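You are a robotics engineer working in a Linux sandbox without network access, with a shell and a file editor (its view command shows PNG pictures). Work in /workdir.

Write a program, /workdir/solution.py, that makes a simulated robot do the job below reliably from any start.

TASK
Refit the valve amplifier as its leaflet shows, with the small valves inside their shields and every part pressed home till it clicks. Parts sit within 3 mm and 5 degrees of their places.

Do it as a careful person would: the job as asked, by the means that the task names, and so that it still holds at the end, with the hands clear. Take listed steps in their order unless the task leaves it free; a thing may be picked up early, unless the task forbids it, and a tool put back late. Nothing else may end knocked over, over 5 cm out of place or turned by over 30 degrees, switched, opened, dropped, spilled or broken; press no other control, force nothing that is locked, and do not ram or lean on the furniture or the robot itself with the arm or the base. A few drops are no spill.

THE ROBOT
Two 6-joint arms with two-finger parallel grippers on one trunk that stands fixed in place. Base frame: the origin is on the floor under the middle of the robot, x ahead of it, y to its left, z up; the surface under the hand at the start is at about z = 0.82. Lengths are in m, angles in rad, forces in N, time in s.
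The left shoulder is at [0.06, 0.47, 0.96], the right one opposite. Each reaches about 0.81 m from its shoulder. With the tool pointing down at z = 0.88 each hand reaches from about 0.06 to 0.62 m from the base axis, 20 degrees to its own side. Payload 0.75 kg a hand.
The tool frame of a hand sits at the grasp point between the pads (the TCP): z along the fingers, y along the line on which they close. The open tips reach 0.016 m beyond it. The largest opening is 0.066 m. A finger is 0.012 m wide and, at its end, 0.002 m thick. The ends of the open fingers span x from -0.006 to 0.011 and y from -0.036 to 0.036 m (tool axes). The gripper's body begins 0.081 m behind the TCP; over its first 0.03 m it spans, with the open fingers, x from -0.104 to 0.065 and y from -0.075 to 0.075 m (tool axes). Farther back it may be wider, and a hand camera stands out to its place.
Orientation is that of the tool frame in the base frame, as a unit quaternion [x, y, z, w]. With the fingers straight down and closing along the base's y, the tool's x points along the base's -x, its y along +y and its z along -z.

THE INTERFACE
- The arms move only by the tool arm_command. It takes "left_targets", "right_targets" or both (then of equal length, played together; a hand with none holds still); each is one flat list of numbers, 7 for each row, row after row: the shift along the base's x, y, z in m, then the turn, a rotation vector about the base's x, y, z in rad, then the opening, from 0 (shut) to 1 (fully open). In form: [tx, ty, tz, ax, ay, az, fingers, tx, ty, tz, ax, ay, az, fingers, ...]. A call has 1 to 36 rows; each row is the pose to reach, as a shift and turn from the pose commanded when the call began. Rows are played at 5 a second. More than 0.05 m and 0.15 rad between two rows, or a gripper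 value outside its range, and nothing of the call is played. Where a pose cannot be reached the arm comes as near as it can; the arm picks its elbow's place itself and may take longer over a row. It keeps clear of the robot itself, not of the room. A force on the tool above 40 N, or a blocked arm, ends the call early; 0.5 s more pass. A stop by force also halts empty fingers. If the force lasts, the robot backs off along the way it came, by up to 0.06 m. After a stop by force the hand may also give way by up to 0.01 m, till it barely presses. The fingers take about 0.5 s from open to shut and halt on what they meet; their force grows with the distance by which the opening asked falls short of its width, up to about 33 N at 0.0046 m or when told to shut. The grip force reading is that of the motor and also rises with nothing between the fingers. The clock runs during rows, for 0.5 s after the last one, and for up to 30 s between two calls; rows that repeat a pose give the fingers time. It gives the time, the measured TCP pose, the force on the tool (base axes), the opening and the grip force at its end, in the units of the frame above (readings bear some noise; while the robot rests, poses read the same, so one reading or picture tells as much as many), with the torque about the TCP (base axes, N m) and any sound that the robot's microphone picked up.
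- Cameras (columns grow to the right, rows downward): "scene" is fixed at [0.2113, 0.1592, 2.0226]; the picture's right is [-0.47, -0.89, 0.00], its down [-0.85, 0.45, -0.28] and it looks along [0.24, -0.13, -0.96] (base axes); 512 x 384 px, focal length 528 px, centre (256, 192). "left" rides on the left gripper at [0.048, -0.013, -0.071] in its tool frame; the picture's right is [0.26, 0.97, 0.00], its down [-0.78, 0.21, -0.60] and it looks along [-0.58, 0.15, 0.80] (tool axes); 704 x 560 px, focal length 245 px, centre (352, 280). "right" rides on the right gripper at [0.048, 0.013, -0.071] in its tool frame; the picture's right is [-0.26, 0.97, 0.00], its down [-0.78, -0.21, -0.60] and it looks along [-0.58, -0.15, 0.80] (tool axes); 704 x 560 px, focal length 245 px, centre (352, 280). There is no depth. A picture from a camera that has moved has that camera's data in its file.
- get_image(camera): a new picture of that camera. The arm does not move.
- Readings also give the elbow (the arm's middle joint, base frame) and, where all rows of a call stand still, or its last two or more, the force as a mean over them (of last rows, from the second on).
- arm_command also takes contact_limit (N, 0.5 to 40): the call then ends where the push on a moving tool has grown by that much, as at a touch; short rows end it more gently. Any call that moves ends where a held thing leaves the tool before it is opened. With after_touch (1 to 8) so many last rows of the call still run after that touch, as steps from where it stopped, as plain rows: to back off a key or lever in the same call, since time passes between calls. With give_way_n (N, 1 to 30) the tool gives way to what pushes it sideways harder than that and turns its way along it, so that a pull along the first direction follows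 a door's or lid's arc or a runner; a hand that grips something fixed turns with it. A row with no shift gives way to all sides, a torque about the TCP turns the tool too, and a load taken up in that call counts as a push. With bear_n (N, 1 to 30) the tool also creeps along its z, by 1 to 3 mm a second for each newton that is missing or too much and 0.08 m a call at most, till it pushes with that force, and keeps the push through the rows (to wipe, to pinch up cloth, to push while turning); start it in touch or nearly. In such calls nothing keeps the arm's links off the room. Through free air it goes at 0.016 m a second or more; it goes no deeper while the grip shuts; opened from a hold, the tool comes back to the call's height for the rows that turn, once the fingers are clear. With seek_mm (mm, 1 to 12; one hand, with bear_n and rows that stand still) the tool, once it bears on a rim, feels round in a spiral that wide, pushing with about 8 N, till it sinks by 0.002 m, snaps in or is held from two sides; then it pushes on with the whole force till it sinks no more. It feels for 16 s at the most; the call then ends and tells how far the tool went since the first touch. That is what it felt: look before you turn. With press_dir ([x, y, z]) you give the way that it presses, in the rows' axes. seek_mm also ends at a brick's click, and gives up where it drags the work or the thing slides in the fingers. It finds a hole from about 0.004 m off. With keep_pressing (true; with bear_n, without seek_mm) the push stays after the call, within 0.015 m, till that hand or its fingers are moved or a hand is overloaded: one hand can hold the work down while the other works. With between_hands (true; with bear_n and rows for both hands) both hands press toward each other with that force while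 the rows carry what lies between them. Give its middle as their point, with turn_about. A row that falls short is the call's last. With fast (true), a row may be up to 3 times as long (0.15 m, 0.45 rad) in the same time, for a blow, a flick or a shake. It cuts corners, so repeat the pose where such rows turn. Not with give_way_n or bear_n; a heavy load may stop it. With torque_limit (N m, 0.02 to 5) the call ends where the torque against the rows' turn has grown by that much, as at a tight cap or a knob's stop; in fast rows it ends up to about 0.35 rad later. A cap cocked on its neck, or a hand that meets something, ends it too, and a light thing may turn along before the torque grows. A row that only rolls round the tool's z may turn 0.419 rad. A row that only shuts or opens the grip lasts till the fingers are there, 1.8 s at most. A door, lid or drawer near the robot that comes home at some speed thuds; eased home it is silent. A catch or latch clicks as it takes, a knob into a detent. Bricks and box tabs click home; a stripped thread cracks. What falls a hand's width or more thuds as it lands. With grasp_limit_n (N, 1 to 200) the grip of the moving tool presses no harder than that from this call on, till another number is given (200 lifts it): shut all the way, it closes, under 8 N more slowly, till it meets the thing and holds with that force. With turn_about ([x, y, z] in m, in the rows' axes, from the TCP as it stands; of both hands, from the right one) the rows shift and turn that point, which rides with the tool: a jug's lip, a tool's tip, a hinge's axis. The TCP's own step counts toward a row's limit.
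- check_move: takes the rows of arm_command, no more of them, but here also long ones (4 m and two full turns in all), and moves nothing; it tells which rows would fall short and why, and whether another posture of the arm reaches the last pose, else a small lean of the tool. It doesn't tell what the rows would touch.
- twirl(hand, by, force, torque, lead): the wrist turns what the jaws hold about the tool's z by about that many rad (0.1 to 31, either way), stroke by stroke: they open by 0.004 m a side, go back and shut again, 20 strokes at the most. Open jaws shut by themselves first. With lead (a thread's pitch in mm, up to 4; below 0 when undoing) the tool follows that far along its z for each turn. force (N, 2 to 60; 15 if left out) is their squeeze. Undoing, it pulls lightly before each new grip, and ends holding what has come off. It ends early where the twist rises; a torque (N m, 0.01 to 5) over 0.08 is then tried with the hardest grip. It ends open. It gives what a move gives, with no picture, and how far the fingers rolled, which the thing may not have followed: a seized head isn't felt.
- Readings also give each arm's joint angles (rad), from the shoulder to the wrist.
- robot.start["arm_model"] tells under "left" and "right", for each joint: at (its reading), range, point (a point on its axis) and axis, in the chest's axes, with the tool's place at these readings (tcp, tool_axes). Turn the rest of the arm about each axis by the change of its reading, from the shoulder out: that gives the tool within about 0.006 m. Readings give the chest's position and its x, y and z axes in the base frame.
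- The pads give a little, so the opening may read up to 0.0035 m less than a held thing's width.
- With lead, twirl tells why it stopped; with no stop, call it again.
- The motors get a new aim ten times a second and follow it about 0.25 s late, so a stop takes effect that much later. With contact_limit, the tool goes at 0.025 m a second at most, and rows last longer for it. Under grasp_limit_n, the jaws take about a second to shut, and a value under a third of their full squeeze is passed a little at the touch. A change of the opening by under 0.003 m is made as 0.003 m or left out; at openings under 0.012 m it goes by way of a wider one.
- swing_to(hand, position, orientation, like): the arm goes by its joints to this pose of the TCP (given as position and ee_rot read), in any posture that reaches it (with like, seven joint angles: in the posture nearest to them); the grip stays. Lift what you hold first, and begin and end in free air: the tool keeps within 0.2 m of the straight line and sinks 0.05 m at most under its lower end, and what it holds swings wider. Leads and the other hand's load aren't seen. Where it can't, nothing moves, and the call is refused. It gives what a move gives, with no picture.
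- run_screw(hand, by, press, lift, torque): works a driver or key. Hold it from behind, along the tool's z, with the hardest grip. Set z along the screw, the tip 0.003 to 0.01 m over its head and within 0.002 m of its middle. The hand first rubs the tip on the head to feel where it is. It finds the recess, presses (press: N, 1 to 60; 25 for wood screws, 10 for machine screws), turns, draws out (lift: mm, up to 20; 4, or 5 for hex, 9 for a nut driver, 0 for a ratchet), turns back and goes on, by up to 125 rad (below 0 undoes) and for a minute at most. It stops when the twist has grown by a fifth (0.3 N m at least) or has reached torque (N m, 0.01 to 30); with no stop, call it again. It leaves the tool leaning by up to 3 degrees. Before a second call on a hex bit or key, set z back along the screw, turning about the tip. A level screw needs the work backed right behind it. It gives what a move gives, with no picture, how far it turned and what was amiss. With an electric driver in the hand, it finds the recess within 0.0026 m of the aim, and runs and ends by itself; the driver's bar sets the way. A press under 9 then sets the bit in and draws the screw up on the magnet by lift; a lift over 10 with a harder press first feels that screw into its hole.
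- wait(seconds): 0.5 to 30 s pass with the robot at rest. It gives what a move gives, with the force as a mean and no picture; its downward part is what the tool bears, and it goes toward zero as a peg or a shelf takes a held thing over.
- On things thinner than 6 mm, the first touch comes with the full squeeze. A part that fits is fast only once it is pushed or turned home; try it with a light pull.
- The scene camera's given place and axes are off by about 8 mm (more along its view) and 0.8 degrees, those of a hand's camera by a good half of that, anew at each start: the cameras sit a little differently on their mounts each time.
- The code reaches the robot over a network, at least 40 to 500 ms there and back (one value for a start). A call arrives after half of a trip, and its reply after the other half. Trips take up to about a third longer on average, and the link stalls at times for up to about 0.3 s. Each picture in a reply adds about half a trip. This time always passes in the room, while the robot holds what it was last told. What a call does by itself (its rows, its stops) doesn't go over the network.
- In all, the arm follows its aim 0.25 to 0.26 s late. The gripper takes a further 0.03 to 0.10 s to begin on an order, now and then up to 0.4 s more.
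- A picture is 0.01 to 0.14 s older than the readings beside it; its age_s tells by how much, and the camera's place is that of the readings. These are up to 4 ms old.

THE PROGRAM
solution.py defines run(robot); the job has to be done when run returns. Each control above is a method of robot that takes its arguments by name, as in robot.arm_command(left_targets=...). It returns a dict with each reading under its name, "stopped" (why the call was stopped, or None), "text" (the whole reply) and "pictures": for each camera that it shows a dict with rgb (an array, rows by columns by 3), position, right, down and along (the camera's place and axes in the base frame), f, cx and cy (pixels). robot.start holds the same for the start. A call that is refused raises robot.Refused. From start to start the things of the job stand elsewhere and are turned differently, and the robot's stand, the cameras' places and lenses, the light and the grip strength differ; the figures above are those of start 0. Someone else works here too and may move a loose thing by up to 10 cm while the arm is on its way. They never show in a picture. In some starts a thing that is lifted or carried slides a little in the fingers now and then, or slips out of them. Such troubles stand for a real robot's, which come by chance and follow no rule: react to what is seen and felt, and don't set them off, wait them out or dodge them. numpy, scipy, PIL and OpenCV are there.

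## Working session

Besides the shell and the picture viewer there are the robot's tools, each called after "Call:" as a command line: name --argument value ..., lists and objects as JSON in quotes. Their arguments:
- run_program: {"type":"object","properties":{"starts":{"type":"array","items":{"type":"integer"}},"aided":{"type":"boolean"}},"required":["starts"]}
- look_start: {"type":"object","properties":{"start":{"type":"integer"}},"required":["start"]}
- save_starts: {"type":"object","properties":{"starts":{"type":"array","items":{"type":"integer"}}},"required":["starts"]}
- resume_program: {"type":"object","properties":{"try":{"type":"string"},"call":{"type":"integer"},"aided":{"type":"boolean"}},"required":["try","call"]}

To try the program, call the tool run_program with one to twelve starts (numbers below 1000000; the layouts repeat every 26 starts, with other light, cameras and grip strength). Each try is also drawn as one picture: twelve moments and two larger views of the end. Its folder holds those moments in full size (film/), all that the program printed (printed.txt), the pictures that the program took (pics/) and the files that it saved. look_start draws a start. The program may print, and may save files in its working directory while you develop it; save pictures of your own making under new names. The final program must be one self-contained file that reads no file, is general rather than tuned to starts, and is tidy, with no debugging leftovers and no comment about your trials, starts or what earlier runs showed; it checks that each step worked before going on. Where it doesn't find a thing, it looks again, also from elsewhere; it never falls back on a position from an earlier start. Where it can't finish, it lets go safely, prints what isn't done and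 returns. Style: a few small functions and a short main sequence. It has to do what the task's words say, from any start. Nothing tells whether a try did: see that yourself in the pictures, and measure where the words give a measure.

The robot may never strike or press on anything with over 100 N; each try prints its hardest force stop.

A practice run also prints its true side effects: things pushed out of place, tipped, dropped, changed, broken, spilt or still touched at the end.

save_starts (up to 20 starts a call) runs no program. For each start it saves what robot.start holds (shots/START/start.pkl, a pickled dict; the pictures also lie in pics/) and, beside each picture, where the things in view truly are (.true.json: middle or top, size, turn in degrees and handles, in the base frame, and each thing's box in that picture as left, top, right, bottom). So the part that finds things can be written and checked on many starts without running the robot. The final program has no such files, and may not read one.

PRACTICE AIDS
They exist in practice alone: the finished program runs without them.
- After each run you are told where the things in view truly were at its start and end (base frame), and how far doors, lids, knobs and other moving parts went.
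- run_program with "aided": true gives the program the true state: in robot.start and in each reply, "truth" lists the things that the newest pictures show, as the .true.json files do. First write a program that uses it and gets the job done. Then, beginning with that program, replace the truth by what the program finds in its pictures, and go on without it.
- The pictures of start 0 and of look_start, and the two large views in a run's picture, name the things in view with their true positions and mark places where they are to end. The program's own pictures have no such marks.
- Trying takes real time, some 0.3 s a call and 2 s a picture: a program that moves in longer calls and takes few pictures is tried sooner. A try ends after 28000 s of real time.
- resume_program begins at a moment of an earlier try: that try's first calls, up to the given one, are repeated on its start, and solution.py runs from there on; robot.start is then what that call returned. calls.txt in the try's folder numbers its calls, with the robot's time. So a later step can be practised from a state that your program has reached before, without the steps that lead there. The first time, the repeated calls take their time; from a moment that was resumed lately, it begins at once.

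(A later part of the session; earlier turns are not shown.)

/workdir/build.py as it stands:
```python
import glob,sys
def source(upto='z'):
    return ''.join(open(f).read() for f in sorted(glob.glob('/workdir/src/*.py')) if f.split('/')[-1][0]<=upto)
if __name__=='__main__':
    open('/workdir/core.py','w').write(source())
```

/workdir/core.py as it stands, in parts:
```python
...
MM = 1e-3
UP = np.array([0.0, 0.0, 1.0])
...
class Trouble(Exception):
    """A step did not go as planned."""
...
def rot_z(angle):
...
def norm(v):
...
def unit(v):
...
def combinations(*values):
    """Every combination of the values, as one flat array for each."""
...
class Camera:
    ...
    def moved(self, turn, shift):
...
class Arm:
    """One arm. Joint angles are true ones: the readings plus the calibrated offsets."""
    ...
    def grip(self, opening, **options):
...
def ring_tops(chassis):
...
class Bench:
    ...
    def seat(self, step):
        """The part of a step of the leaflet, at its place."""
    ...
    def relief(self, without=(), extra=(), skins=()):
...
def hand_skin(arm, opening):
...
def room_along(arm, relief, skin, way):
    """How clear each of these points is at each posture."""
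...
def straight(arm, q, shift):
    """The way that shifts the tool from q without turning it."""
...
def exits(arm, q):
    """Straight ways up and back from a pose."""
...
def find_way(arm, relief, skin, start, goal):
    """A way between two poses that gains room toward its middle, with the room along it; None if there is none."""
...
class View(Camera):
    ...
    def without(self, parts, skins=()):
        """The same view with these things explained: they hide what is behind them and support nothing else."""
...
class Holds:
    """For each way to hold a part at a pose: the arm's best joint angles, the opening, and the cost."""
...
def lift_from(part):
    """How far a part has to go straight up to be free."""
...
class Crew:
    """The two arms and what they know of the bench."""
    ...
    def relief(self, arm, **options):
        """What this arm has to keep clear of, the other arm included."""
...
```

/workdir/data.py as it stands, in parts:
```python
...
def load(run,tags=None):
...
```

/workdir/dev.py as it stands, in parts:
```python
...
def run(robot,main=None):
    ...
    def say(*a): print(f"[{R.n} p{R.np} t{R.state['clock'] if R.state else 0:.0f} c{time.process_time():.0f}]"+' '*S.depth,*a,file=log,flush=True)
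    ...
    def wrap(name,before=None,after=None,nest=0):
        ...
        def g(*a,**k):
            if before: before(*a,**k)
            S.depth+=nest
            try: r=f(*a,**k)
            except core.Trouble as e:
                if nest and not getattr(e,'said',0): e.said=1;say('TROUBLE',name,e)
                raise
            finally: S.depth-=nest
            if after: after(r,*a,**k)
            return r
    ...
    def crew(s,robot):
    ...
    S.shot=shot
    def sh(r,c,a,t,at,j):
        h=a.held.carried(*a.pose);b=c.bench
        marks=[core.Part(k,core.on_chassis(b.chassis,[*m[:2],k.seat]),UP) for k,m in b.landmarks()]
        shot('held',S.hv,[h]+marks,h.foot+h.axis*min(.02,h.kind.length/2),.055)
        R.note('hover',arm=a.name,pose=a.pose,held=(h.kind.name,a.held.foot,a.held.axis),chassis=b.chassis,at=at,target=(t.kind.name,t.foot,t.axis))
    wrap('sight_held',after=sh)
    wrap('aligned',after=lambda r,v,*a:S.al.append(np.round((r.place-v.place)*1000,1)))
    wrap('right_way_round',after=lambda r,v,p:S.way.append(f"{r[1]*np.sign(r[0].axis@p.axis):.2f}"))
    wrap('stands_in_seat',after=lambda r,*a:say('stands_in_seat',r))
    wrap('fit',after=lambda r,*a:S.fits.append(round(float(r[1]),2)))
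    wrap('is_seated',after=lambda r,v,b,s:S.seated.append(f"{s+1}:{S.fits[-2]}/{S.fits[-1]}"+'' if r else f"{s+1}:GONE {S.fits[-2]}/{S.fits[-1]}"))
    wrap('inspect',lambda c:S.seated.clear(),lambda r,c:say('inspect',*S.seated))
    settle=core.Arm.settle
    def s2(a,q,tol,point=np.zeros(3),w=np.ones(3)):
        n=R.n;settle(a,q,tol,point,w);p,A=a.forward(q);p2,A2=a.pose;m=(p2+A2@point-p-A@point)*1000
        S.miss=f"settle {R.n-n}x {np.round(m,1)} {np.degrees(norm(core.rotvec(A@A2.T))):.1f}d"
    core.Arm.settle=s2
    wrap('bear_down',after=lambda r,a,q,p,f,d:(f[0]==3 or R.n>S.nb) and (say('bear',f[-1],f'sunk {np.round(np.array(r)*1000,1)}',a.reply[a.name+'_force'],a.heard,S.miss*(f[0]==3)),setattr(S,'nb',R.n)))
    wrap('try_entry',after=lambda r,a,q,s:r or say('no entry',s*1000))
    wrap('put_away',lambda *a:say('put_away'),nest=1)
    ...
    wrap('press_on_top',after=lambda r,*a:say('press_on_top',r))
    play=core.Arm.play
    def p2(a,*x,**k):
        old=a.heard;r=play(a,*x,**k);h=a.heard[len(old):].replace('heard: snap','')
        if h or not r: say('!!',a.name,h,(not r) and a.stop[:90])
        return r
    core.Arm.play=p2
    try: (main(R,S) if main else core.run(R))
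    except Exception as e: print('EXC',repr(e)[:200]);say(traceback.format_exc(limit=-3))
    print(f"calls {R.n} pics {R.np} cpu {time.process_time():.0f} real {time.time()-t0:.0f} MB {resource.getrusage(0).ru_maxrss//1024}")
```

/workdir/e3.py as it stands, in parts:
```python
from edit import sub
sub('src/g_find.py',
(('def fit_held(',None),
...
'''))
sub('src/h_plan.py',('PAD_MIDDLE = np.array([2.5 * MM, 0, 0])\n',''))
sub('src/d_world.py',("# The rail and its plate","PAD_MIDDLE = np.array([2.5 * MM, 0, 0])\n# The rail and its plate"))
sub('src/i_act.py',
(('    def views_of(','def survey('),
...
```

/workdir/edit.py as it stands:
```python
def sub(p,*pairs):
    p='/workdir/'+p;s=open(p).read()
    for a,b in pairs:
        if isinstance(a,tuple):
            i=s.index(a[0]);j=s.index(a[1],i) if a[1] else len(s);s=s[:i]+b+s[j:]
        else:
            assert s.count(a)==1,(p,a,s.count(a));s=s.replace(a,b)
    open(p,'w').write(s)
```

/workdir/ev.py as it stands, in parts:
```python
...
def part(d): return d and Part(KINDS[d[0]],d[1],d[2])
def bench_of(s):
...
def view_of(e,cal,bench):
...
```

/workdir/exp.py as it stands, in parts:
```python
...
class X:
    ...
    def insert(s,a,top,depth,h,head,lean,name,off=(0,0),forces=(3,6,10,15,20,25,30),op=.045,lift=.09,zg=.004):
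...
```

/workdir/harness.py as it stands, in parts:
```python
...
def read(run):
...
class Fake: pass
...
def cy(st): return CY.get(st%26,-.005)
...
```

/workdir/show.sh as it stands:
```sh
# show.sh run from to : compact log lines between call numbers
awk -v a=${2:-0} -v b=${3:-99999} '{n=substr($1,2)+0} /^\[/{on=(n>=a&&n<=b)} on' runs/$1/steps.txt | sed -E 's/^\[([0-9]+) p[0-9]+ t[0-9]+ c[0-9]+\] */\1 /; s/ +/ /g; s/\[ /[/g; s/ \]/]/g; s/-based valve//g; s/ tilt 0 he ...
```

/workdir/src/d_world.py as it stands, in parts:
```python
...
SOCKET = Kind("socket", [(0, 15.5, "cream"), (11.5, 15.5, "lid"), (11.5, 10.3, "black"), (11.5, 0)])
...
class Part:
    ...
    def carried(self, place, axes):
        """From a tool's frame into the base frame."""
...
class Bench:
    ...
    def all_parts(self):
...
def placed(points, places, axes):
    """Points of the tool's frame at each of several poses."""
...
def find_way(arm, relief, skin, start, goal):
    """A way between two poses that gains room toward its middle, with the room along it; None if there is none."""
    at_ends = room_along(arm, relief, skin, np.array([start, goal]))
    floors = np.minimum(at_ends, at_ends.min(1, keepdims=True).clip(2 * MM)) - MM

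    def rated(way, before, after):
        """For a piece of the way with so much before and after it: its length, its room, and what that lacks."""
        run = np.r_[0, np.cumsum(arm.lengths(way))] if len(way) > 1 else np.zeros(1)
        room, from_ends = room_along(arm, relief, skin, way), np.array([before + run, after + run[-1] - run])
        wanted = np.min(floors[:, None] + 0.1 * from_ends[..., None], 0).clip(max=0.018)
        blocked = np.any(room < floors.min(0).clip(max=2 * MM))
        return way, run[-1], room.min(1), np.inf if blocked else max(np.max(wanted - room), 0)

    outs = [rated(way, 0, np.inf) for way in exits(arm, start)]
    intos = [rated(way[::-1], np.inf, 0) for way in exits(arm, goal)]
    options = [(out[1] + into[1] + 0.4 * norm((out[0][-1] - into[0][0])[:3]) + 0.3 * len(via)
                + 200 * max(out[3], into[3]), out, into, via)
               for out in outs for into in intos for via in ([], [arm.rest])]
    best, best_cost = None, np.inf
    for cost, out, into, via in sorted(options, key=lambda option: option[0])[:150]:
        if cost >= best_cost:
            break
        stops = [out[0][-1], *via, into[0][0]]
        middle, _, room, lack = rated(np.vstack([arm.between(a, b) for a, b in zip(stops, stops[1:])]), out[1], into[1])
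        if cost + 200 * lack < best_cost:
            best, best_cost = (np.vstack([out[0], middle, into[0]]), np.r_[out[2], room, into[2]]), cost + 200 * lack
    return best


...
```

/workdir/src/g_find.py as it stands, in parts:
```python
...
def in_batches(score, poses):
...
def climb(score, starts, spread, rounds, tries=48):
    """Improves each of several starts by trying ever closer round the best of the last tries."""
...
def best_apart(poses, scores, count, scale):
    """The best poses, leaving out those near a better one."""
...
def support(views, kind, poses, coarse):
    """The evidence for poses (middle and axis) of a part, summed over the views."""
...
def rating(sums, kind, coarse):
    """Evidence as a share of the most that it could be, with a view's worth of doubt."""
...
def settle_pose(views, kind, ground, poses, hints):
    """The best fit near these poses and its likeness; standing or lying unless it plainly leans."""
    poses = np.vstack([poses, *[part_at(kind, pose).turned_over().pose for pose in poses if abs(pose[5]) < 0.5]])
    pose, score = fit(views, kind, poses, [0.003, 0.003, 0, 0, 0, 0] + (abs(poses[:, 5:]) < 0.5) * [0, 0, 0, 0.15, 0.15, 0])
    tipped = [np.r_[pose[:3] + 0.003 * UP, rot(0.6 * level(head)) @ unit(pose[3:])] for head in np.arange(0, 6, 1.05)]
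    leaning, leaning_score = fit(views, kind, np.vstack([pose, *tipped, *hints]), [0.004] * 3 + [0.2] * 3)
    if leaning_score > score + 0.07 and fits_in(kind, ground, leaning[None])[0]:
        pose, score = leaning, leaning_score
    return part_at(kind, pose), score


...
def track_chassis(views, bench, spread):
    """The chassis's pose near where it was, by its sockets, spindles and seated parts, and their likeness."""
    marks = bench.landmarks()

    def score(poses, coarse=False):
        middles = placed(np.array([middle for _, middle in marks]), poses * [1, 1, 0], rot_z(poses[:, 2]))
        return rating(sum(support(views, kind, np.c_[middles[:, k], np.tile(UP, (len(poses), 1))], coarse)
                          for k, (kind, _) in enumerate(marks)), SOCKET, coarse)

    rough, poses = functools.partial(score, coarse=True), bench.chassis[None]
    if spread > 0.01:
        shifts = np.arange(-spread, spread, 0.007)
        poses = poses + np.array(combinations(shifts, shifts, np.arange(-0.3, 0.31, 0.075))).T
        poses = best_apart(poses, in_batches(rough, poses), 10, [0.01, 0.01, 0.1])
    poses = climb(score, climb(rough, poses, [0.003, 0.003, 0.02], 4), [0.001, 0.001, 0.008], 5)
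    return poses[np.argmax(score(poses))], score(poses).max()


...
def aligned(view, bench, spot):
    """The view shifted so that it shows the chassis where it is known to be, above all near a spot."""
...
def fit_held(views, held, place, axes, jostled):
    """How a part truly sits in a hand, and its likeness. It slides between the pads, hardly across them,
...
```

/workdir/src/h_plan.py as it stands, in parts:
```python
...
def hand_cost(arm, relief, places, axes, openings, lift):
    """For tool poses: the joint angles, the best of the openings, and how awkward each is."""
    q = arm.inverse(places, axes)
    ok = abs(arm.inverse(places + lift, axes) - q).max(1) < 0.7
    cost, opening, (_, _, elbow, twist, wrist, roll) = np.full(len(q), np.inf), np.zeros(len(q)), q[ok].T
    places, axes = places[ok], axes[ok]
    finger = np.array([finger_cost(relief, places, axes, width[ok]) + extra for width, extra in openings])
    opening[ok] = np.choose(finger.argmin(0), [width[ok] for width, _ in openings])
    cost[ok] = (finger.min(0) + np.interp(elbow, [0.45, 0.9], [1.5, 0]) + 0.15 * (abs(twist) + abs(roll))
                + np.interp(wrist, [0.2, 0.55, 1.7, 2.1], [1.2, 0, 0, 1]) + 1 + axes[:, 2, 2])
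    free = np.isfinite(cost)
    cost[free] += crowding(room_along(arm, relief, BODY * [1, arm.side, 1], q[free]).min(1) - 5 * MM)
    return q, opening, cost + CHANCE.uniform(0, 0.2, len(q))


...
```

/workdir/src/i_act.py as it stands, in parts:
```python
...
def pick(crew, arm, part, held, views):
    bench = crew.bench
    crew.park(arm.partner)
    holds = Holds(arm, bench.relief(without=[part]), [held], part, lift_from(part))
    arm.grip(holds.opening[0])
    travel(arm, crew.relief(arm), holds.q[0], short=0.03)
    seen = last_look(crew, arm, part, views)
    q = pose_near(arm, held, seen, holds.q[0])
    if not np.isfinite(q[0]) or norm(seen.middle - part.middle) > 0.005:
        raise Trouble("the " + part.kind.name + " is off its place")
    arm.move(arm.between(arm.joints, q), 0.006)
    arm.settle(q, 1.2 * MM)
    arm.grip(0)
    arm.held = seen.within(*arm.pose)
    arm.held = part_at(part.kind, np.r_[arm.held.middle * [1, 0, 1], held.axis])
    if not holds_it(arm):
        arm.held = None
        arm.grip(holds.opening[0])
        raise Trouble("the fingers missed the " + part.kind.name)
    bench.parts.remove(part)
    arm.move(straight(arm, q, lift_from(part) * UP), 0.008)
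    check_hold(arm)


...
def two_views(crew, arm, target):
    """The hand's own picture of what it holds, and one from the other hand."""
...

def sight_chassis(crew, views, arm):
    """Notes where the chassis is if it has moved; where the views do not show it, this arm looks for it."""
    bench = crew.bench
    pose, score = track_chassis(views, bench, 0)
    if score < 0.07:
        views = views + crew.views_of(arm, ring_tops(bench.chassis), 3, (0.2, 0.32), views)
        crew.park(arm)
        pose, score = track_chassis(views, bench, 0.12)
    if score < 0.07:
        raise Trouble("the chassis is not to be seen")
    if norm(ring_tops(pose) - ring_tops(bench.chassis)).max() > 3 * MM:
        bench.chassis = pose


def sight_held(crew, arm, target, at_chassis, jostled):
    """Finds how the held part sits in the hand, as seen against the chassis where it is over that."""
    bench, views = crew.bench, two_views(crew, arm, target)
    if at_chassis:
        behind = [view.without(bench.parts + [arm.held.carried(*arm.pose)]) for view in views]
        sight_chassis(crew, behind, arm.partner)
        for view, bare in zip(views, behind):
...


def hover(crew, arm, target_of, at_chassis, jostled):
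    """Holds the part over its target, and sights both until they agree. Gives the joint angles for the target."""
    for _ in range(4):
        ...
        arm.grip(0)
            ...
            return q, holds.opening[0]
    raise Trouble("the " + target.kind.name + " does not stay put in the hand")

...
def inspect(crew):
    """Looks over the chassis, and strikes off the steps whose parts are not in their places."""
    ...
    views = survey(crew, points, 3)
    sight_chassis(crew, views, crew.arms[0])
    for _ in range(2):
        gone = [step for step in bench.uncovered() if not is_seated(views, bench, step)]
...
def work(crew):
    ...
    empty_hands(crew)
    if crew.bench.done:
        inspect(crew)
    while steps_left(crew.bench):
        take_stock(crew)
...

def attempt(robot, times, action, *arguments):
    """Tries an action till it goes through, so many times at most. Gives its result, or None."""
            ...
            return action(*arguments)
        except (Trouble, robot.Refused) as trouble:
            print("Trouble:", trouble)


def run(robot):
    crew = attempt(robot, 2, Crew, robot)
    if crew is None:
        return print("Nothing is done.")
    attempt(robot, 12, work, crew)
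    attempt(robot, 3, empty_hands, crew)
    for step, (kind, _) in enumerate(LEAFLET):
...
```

```bash
cd /workdir && bash show.sh 019_start31 70 130 420 | grep -v "^.. missing" | head -3;  bash show.sh 019_start31 370 420 170; bash show.sh 019_start31 510 600 170 | head -12; echo; bash show.sh 019_start39 245 345 170 | cut -c1-170 | grep -v "; "; bash show.sh 019_start39 600 665 170
```

```text
100 missing [('cream knob [34. 365.9 15.5] tilt 90 head 1', np.float64(0.14))]
124 boards {'left': array([-36.8, 276.9, 7.]), 'right': array([-30.8, -286.6, 0.])}
124 cap [-7.5 279.9 41.5]; shield [-50.7 -282.8 31.9] tilt 90 head 31; shield [2.2 -211.5 31.9] tilt 90 head -82; black [1.1 208.6 52.]; black [-56.4 201.6 52.]; red [-16.9 351.3 58.5]; brown knob [-129.6 -369.5 9.] tilt 180 head 0; brown knob [-113.6 -279.3 12.] tilt 90 head -171; small valve [-74. 343.7 38.]; jewel [-1.2 -359.2 26.5]; small valve [-64.9 273. 38.]; cream knob [-84.4 -154.2 15.5] tilt 90 head 60
375 picked w 27.1 hf [49.6 0. 19.3] ang -80.0 settle 4x [-0. 0.2 1.1] 0.3d last [-0.8 0.8 0.]
382 held [-0.2 0.7 -0.1] [-1. 0.1 -0.2] [-0.5 0.3 0.5] turn 0.5 s 0.19 tilt 0.5 err [-2.4 1.3 -0.9] tt 0 ch [0.6 -0.8 -0.4] 0.13 
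390 bear 10 sunk [1.5 4.6 10.8 11.2] [-3.4, -5.1, 13.8] settle 0x [-0.3 -0.2 -0.7] 0.2d
395 !! right short of its aim
395 bear 31 sunk [11.2 11.5 12.6] [-2.3, -4.4, 1.5] 
400 stands_in_seat True
416 bear 33 sunk [4. 4.7 4.8 5. 5.1 5.5 6.4] [-1.6, 1.9, 22.0] heard: snap settle 5x [-0.4 0.7 -0.9] 0.3d
419 press_on_top True
419 STEP 8 shield
515 bear 14 sunk [-0.7 1.2 6.7 6.9 8.] [-1.1, 2.4, 16.2] heard: snap settle 2x [-0.4 -0.4 0.2] 0.4d
518 STEP 10 cream knob
524 look cream knob [-86. -156.8 9.] tilt 180 head 0 0.30 3 way 0.89 err [-0.9 -0.8 -0.] tt 180
524 plan 15.6 right hf [8.3 0. 5.1] ang -140.0 to cream knob [-190. -164.5 15.5] tilt 90 head 90
531 picked w 29.9 hf [7.8 0. 4.2] ang -140.0 settle 1x [0.2 0.5 -0.8] 0.4d last [-0.4 0.1 0.]
538 held [-0.2 1.2 -1.8] turn 0.6 s 0.21 tilt 89.3 err [-0.2 0.1 -0.3] tt 90 
542 set down
548 look cream knob [-190.7 -166. 15.5] tilt 90 head 91 0.36 3 way 0.51 err [0.3 0.9 0.5] tt 89
548 plan 4.3 right hf [10.9 0. 19.1] ang -50.0 to cream knob [-58.8 48.5 54.]
554 picked w 29.9 hf [10.2 0. 18.9] ang -50.0 settle 0x [0.1 -0.6 0.5] 0.5d last [-0.1 -1.8 0.]
560 held [-0.5 0.7 -0.7] [-0.5 0.4 -0.3] [0.8 -0.1 -0.4] turn 0.4 s 0.17 tilt 0.3 err [-2.6 -0.3 -2.2] tt 1 ch [0.6 -0.7 0.] 0.17 
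565 bear 10 sunk [-1.3 3.2 3.4 13.2] [2.4, 1.4, 6.0] heard: snap settle 0x [0.5 0.1 0.6] 0.2d

249 bear 14 sunk [-0.2 2. 3.3 5.1 6.3] [-0.4, -1.7, 16.5] settle 6x [-1.2 -0.3 -0.3] 0.7d
251 bear 31 sunk [6.3 6.5 10.7] [-4.0, -1.0, 17.1] heard: snap 
254 STEP 4 black
260 look black [-18.4 224. 52.] 0.34 3 way inf err [-0.3 0.9 0.] tt 0
260 plan 6.0 right hf [57.9 0. 40.] ang -60.0 to black [-10. -90.7 87.]
269 picked w 27.5 hf [59.1 0. 39.4] ang -60.0 settle 2x [-0. 0.7 0.4] 0.4d last [-0.7 1.3 0.]
269 TROUBLE fit_part there is no free way for the right hand
271 put_away
278 held [0.1 -0.2 -2.1] turn 1.7 s 0.32 tilt 88.5 err [-0.8 0.4 -2.2] tt 90 
283 set down
298 inspect 1:0.15/0.14 2:0.44/0.07 3:0.18/0.05
298 take_stock
332 missing [('black [-189.5 -60.9 15.8] tilt 90 head 90', np.float64(0.17))]
608 look cream knob [-194.1 -60.1 15.5] tilt 90 head 89 0.31 5 way 0.21 0.51 err [-1.6 1.3 0.5] tt 89
608 plan 4.4 right hf [10.3 0. 16.5] ang -60.0 to cream knob [-58.4 49. 54.]
615 picked w 29.9 hf [10.6 -0. 16.8] ang -60.0 settle 1x [-0.8 0.9 0.2] 0.2d last [0.2 -0.4 0.]
629 held [0.2 1. 0.1] [-0.5 0.1 0.] [1.4 -0.1 -0.2] turn 0.0 s 0.12 tilt 0.5 err [-0.9 0.6 -1.2] tt 2 ch [0.4 0.4 -0.1] 0.06 ch [-153.2 -42. -16.2] 0.15 
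642 TROUBLE fit_part the chassis is not to be seen
644 put_away
651 held [-0.5 0.2 -3.3] turn 3.5 s 0.14 tilt 93.5 err [-1.9 0.8 -3.9] tt 89 ch [-133.5 -42. -17.9] -0.08 ch [-28.9 -158.6 -7.9] 0.06 
657 set down
```

```bash
cd /workdir && cat > rp.py <<'E'
"""the crew as it stood at a call of a dev run"""
from ev import *
def crew_at(run,n,L=None):
    L=L or read(run);s=[e for e in L if e['kind']=='state' and e['n']<=n][-1];r=Fake();r.start=dict([e for e in L if e['kind']=='arm_command' and e['n']<=n][-1]['r'])
    st=pickle.load(open('/workdir/shots/0/start.pkl','rb'));c=Crew.__new__(Crew);c.arms=[Arm(r,k) for k in('left','right')];c.arms[0].partner,c.arms[1].partner=c.arms[::-1];c.bench=bench_of(s)
    r.start=st
    for a in c.arms: a.offsets,a.mount=s['arms'][a.name][:2];a.held=part(s['arms'][a.name][5]);a.opening=s['arms'][a.name][4]
    return c,s
E
cat > t3.py <<'E'
from rp import *
for run,n,step in(('019_start39',269,3),('019_start79',609,8)):
    c,s=crew_at(run,n);a=c.arms[1];b=c.bench;t=b.seat(step);print(s['tag'],a.joints,a.held.kind.name)
    for k in range(3):
        h=Holds(a,b.relief(),[a.held],t,lift_from(t));g=straight(a,h.q[0],lift_from(t)*UP)[-1];rel=c.relief(a)
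        skin=np.vstack([hand_skin(a,a.width),a.held.skin(5*MM)]);R=room_along(a,rel,skin,np.array([a.joints,g]))
        print(h.cost,g,R.min(1)*1000,R.argmin(1),len(skin),len(exits(a,a.joints)),len(exits(a,g)),find_way(a,rel,skin,a.joints,g) is None)
E
python t3.py; python - <<'E'
import sys;sys.path.insert(0,'/workdir')
from harness import *
for e in read('019_start31'):
    if e['n']==393 and 'r' in e: print([l[:200] for l in e['r']['text'].splitlines() if 'reach' in l],e['r']['right_joint angles'])
E
bash show.sh 019_start79 590 612
```

```text
empty [ 0.91  1.12  0.51 -0.39  0.51  0.45] black-based valve
[1.05] [ 0.22  0.5   1.56  1.27  0.87 -1.79] [ 7.54 13.6 ] [1541 1528] 2044 17 21 False
[0.98] [ 0.19  0.58  1.41  1.18  1.06 -1.79] [ 7.54 13.6 ] [1541 1528] 2044 17 21 False
[1.03] [ 0.17  0.8   1.    1.06  1.46 -1.78] [ 7.54 13.6 ] [1541 1528] 2044 17 20 True
empty [-0.05  0.69  1.33  0.78  1.15  1.36] red pilot jewel
['right hand out of reach, approached as far as the arm can: row 2 (row 2: joint 2 at its end (1 is at the shoulder); short by 0.006 m and 0.0 rad)'] [0.993, 1.183, 0.0, 0.639, -1.534, 0.618, 1.712]
592 bear 10 sunk [0.6 1.5 10.5 11.2] [-1.9, -1.7, 11.9] settle 3x [-0.3 0.2 -1.1] 0.1d
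593 bear 31 sunk [11.2 12.3] [-1.4, -1.4, 17.1] heard: snap 
596 STEP 9 jewel
603 look jewel [7.9 -351.5 26.5] 0.31 3 way inf err [-1.1 1.5 0.5] tt 0
603 plan 12.6 right hf [-7.1 0. 23.5] ang 40.0 to jewel [-190. 175.9 9.5] tilt 90 head -135
609 picked w 17.8 hf [-7.6 0. 22.6] ang 40.0 settle 0x [0.1 0.9 0.5] 0.2d last [0.4 0.1 0.]
609 TROUBLE fit_part there is no free way for the right hand
611 put_away/workdir/core.py:632: RuntimeWarning: invalid value encountered in cast
  return tuple(np.clip(np.rint((points[..., k] - self.CORNER[k]) / MM).astype(int), 0, self.SHAPE[k] - 1)
Traceback (most recent call last):
  File "/workdir/t3.py", line 7, in <module>
    print(h.cost,g,R.min(1)*1000,R.argmin(1),len(skin),len(exits(a,a.joints)),len(exits(a,g)),find_way(a,rel,skin,a.joints,g) is None)
                                                                                  ~~~~~^^^^^
  File "/workdir/core.py", line 773, in exits
    return [q[None]] + [way for way in (straight(arm, q, shift) for shift in shifts) if smooth(way)]
                                       ^^^^^^^^^^^^^^^^^^^^^^^^^^^^^^^^^^^^^^^^^^^^^
  File "/workdir/core.py", line 773, in <genexpr>
    return [q[None]] + [way for way in (straight(arm, q, shift) for shift in shifts) if smooth(way)]
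                                        ~~~~~~~~^^^^^^^^^^^^^^^
  File "/workdir/core.py", line 759, in straight
    return arm.inverse(np.linspace(place, place + shift, int(norm(shift) / 0.006) + 2), axes)
                                                         ~~~^^^^^^^^^^^^^^^^^^^^^
ValueError: cannot convert float NaN to integer
```

```bash
cd /workdir && bash show.sh 019_start79 318 560 150 | grep -v -E "; |inspect|take_stock|boards|bear|held|STEP"; cat > tmoved.py <<'E'
"""things that changed place without being the current step's"""
from ev import *
import sys,re
for run in sys.argv[1:]:
    L=read(run);txt=open(f'runs/{run}/steps.txt').read();steps=[(int(m[1]),m[2]) for m in re.finditer(r'\[(\d+) p.*STEP \d+ (.*)',txt)];known={};last={}
    for e in L:
        if e['kind']!='get_image': continue
        for t in e['r'].get('truth') or []:
            if 'centre' not in t: continue
            c=np.array(t['centre']);K=known.setdefault(t['name'],[]);i=min(range(len(K)),key=lambda i:norm(K[i]-c),default=None)
            if i is not None and norm(K[i]-c)<.004: last[t['name'],i]=e['n'];continue
            K.append(c);last[t['name'],len(K)-1]=e['n'];cur=[k for n,k in steps if n<=e['n']]
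            seated=abs(c[1]-cy(int(run.split('start')[1])))<.12 and c[2]>.87
            if i is not None and e['n']>75 and (not cur or cur[-1]!=t['name']) and not seated: print(run,e['n'],t['name'],(K[i]*1000).round(),'->',(c*1000).round(),'last',last[t['name'],i],cur[-1:])
E
python tmoved.py $(ls runs | grep -E "^01[89]")
```

```text
332 look shield [124.7 -197.9 13.9] tilt 90 head -90 0.23 3 way 0.33 err [-2.3 1.1 -0.1] tt 90
332 plan_push 9.5 ('right', array([-0.02, -28. , 0.]))
332 plan 15.1 right hf [50.5 0. 14.5] ang -90.0 to shield [-190. 5.9 13.9] tilt 90 head 135
339 picked w 26.6 hf [49.2 -0. 14.4] ang -90.0 settle 0x [0.2 1.1 -0.] 0.1d last [-0.1 0.6 0.]
351 set down
361 look shield [-192. 5.1 13.9] tilt 90 head 135 0.31 5 way -0.06 0.25 err [-1. 2.1 -0.1] tt 90
361 plan 5.0 left hf [-42.6 0. 24.4] ang 70.0 to shield [-8.3 107.4 74.3]
370 picked w 27.0 hf [-42.5 -0. 23.7] ang 70.0 settle 3x [0.2 0.4 -0.7] 0.3d last [-0.5 1.7 0.]
398 look shield [-35.8 -155.9 12.2] tilt 89 head 1 0.46 3 way 0.25 err [-0.9 1.1 -1.8] tt 90
398 plan_push inf None
398 plan inf left hf [2.5 0. -8.] ang 180.0 to shield [-8.2 47.9 74.3]
398 TROUBLE fit_part the shield cannot be gripped where it is
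461 look shield [-35.8 -156.1 11.7] tilt 89 head 1 0.44 5 way 0.20 0.35 err [-0.8 0.9 -2.3] tt 90
461 plan_push inf None
461 plan inf left hf [2.5 0. -8.] ang 180.0 to shield [-8.2 47.9 74.3]
461 TROUBLE fit_part the shield cannot be gripped where it is
523 look shield [-35.8 -155.9 12.3] tilt 89 head 1 0.44 5 way 0.21 0.41 err [-0.8 1.1 -1.7] tt 90
523 plan_push 4.4 ('right', array([-72.99, -1.32, 0.]))
538 look shield [-98.5 -152.9 13.9] tilt 90 head -1 0.37 5 way 0.23 0.51 err [-1.5 1.1 -0.1] tt 90
538 plan 8.5 right hf [18.5 0. 8.] ang -90.0 to shield [-190. -164.1 13.9] tilt 90 head 45
545 picked w 26.6 hf [18.8 0. 8.2] ang -90.0 settle 1x [0.2 -0.3 0.4] 0.1d last [-0.4 0.1 0.]
555 set down
018_start1 426 thank-you card [ 580. -710.  820.] -> [ 665. -730.  820.] last 424 ['valve shield']
018_start5 92 cream knob [ 493. -161.  837.] -> [ 495. -161.  829.] last 84 ['red-based valve']
018_start5 571 thank-you card [ 580. -710.  820.] -> [ 665. -730.  820.] last 571 ['red pilot jewel']
018_start6 400 amplifier chassis [580.  -5. 864.] -> [575.   2. 864.] last 377 ['valve shield']
018_start6 480 cream knob [ 561. -172.  835.] -> [ 564. -168.  835.] last 473 ['red pilot jewel']
018_start6 480 brown knob [ 558. -318.  847.] -> [ 557. -313.  847.] last 473 ['red pilot jewel']
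018_start6 480 brown knob [ 578. -357.  847.] -> [ 576. -352.  847.] last 473 ['red pilot jewel']
018_start6 562 knob board [ 607. -285.  829.] -> [ 606. -281.  829.] last 554 ['cream knob']
019_start31 122 thank-you card [ 580. -710.  820.] -> [ 665. -730.  820.] last 122 []
019_start31 144 cream knob [ 493. -161.  837.] -> [ 495. -161.  829.] last 134 ['red-based valve']
```

```bash
cd /workdir && cat > e4.py <<'E'
from edit import sub
sub('src/d_world.py',
('''    for cost, out, into, via in sorted(options, key=lambda option: option[0])[:150]:
        if cost >= best_cost:
''','''    for count, (cost, out, into, via) in enumerate(sorted(options, key=lambda option: option[0])):
        if cost >= best_cost or best and count > 150:
'''))
sub('src/h_plan.py',
('(_, _, elbow, twist, wrist, roll)','(_, shoulder, elbow, twist, wrist, roll)'),
('''    cost[ok] = (finger.min(0) + np.interp(elbow, [0.45, 0.9], [1.5, 0]) + 0.15 * (abs(twist) + abs(roll))
                + np.interp(wrist, [0.2, 0.55, 1.7, 2.1], [1.2, 0, 0, 1]) + 1 + axes[:, 2, 2])
''','''    cost[ok] = (finger.min(0) + np.interp(shoulder, [1, 1.2], [0, 2]) + np.interp(elbow, [0.45, 0.9], [1.5, 0])
                + np.interp(wrist, [0.2, 0.55, 1.7, 2.1], [1.2, 0, 0, 1]) + 0.15 * (abs(twist) + abs(roll)) + 1 + axes[:, 2, 2])
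'''))
sub('src/g_find.py',
('''        pose, score = leaning, leaning_score
''','''        at_rest = np.r_[leaning[:2], pose[2], unit(leaning[3:]) * ([1, 1, 0] if pose[5] == 0 else [0, 0, 1])]
        hardly = abs(leaning[2] - pose[2]) < 0.004 and norm(at_rest[3:]) > 0.995
        pose, score = at_rest if hardly else leaning, leaning_score
'''),
(('    def score(poses, coarse=False):\n        middles = placed(np.array([middle for _, middle in marks])','    poses = climb(score, climb(rough, poses, [0.003, 0.003, 0.02]'),
'''    def sums(poses, coarse):
        middles = placed(np.array([middle for _, middle in marks]), poses * [1, 1, 0], rot_z(poses[:, 2]))
        return sum(support(views, kind, np.c_[middles[:, k], np.tile(UP, (len(poses), 1))], coarse)
                   for k, (kind, _) in enumerate(marks))

    def score(poses, coarse=False):
        return rating(np.maximum(sums(poses, coarse), in_sight), SOCKET, coarse)

    rough, poses = functools.partial(score, coarse=True), bench.chassis[None]
    in_sight = sums(poses, False) * [[0], [0], [0.8], [0.8]] - [[np.inf], [np.inf], [0], [0]]
    if spread:
        shifts = np.arange(-spread, spread, 0.007)
        around = poses + np.array(combinations(shifts, shifts, np.arange(-0.3, 0.31, 0.075))).T
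        poses = np.vstack([poses, best_apart(around, in_batches(rough, around), 10, [0.01, 0.01, 0.1])])
'''))
sub('src/i_act.py',
(('def sight_chassis(','def hover('),
'''def sight_chassis(bench, views, spread=0):
    """Tells whether the views show the chassis within a spread of where it was, and notes it if it has moved."""
    pose, score = track_chassis(views, bench, spread)
    if score > 0.07 and norm(ring_tops(pose) - ring_tops(bench.chassis)).max() > 3 * MM:
        bench.chassis = pose
    return score > 0.07


def sight_held(crew, arm, target, at_chassis, jostled):
    """Finds how the held part sits in the hand, as seen against the chassis where it is over that.
    Tells whether the pictures were good for it."""
    bench, views = crew.bench, two_views(crew, arm, target)
    if at_chassis:
        behind = [view.without(bench.parts + [arm.held.carried(*arm.pose)]) for view in views]
        if not sight_chassis(bench, behind):
            return False
        for view, bare in zip(views, behind):
            view.place = aligned(bare, bench, target.foot).place
    arm.held, _ = fit_held([view.without(bench.all_parts()) for view in views], arm.held, *arm.pose, jostled)
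    return True


'''),
('''        sight_held(crew, arm, target, at_chassis, jostled)
''','''        if not sight_held(crew, arm, target, at_chassis, jostled):
            continue
'''),
('" does not stay put in the hand")','" cannot be lined up with its place")'),
('''    sight_chassis(crew, views, crew.arms[0])
''','''    if not sight_chassis(bench, views, 0.12):
        raise Trouble("the chassis is not to be seen")
'''),
('''    if crew.bench.done:
        inspect(crew)
''','''    if crew.bench.boards:
        inspect(crew)
'''),
('''        arm.held = None
        arm.grip(holds.opening[0])
''','''        arm.held = None
        arm.grip(holds.opening[0])
        bench.misses.append(part.middle)
'''),
('''        except (Trouble, robot.Refused) as trouble:
            print("Trouble:", trouble)
''','''        except Exception as trouble:
            print(type(trouble).__name__ + ":", trouble)
'''),
('def attempt(robot, times,','def attempt(times,'),('attempt(robot, 2,','attempt(2,'),('attempt(robot, 12,','attempt(12,'),('attempt(robot, 3,','attempt(3,'))
sub('dev.py',("    def sh(r,c,a,t,at,j):\n","    def sh(r,c,a,t,at,j):\n        if not r: say('unseen',S.ch);S.ch='';return\n"),
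("            except core.Trouble as e:\n","            except Exception as e:\n                if not isinstance(e,core.Trouble) and not getattr(e,'tb',0): e.tb=1;say('Error',traceback.format_exc(limit=-3))\n"),
("lambda r,c:say('inspect',*S.seated))","lambda r,c:(say('inspect',*S.seated,S.ch),setattr(S,'ch','')))"))
E
python e4.py && python build.py && cat > t3.py <<'E'
from ev import *
import re
for run in ('019_start39','019_start79'):
  L=read(run);cal=[e for e in L if e['kind']=='cal'][-1]['cal']
  for n in [int(m[1]) for m in re.finditer(r'\[(\d+) p.* inspect',open(f'runs/{run}/steps.txt').read())][:3]:
    s=[e for e in L if e['kind']=='state' and e['n']<=n][-1];b=bench_of(s);b.chassis=b.room
    if n>800: b.done=list(range(12))
    V=[view_of(e,cal,b) for e in [e for e in L if e['kind']=='get_image' and e['n']<=n][-6:]]
    for d in ([0,0,0],[.05,-.06,.1],[-.07,.03,-.2],[.2,.1,0]):
        b.chassis=b.room+d;t=time.time();p,sc=track_chassis(V,b,.12);print(run,n,len(b.done),d,(p-b.room)*[1000,1000,57],round(sc,2),round(time.time()-t,1))
E
python t3.py
```

```text
019_start39 298 3 [0, 0, 0] [-0.29 -0.13 -0.08] 0.21 13.6
019_start39 298 3 [0.05, -0.06, 0.1] [-0.23 -0.1  -0.13] 0.21 12.8
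019_start39 298 3 [-0.07, 0.03, -0.2] [-0.26 -0.08 -0.09] 0.21 11.5
019_start39 298 3 [0.2, 0.1, 0] [359.71 219.15 -10.69] 0.0 10.7
019_start39 679 9 [0, 0, 0] [-0.65 -0.15  0.24] 0.19 12.8
019_start39 679 9 [0.05, -0.06, 0.1] [-0.82 -0.15  0.26] 0.19 11.7
019_start39 679 9 [-0.07, 0.03, -0.2] [-0.72 -0.11  0.24] 0.16 13.3
019_start39 679 9 [0.2, 0.1, 0] [256.65 219.    16.03] 0.0 3.7
019_start39 908 12 [0, 0, 0] [ 0.18 -0.26 -0.16] 0.24 12.4
019_start39 908 12 [0.05, -0.06, 0.1] [ 0.23 -0.27 -0.19] 0.24 13.1
019_start39 908 12 [-0.07, 0.03, -0.2] [ 0.19 -0.29 -0.15] 0.24 8.6
019_start39 908 12 [0.2, 0.1, 0] [347.84 210.24  19.15] 0.0 11.8
019_start79 416 7 [0, 0, 0] [ 0.42  0.33 -0.07] 0.22 14.5
019_start79 416 7 [0.05, -0.06, 0.1] [ 0.37  0.42 -0.06] 0.22 14.2
019_start79 416 7 [-0.07, 0.03, -0.2] [ 0.39  0.21 -0.12] 0.22 10.5
019_start79 416 7 [0.2, 0.1, 0] [326.97 253.45  17.38] -0.0 11.7
019_start79 479 7 [0, 0, 0] [ 0.47 -0.01  0.02] 0.21 13.5
019_start79 479 7 [0.05, -0.06, 0.1] [ 0.46 -0.02  0.03] 0.21 14.6
019_start79 479 7 [-0.07, 0.03, -0.2] [ 0.37 -0.08 -0.01] 0.21 9.3
019_start79 479 7 [0.2, 0.1, 0] [349.89 186.6   19.52] 0.0 9.0
019_start79 637 8 [0, 0, 0] [ 0.33  0.06 -0.24] 0.24 12.8
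019_start79 637 8 [0.05, -0.06, 0.1] [ 0.32  0.07 -0.24] 0.24 12.3
019_start79 637 8 [-0.07, 0.03, -0.2] [ 0.34  0.14 -0.29] 0.24 10.4
019_start79 637 8 [0.2, 0.1, 0] [357.88 220.46  11.17] -0.0 9.9
```

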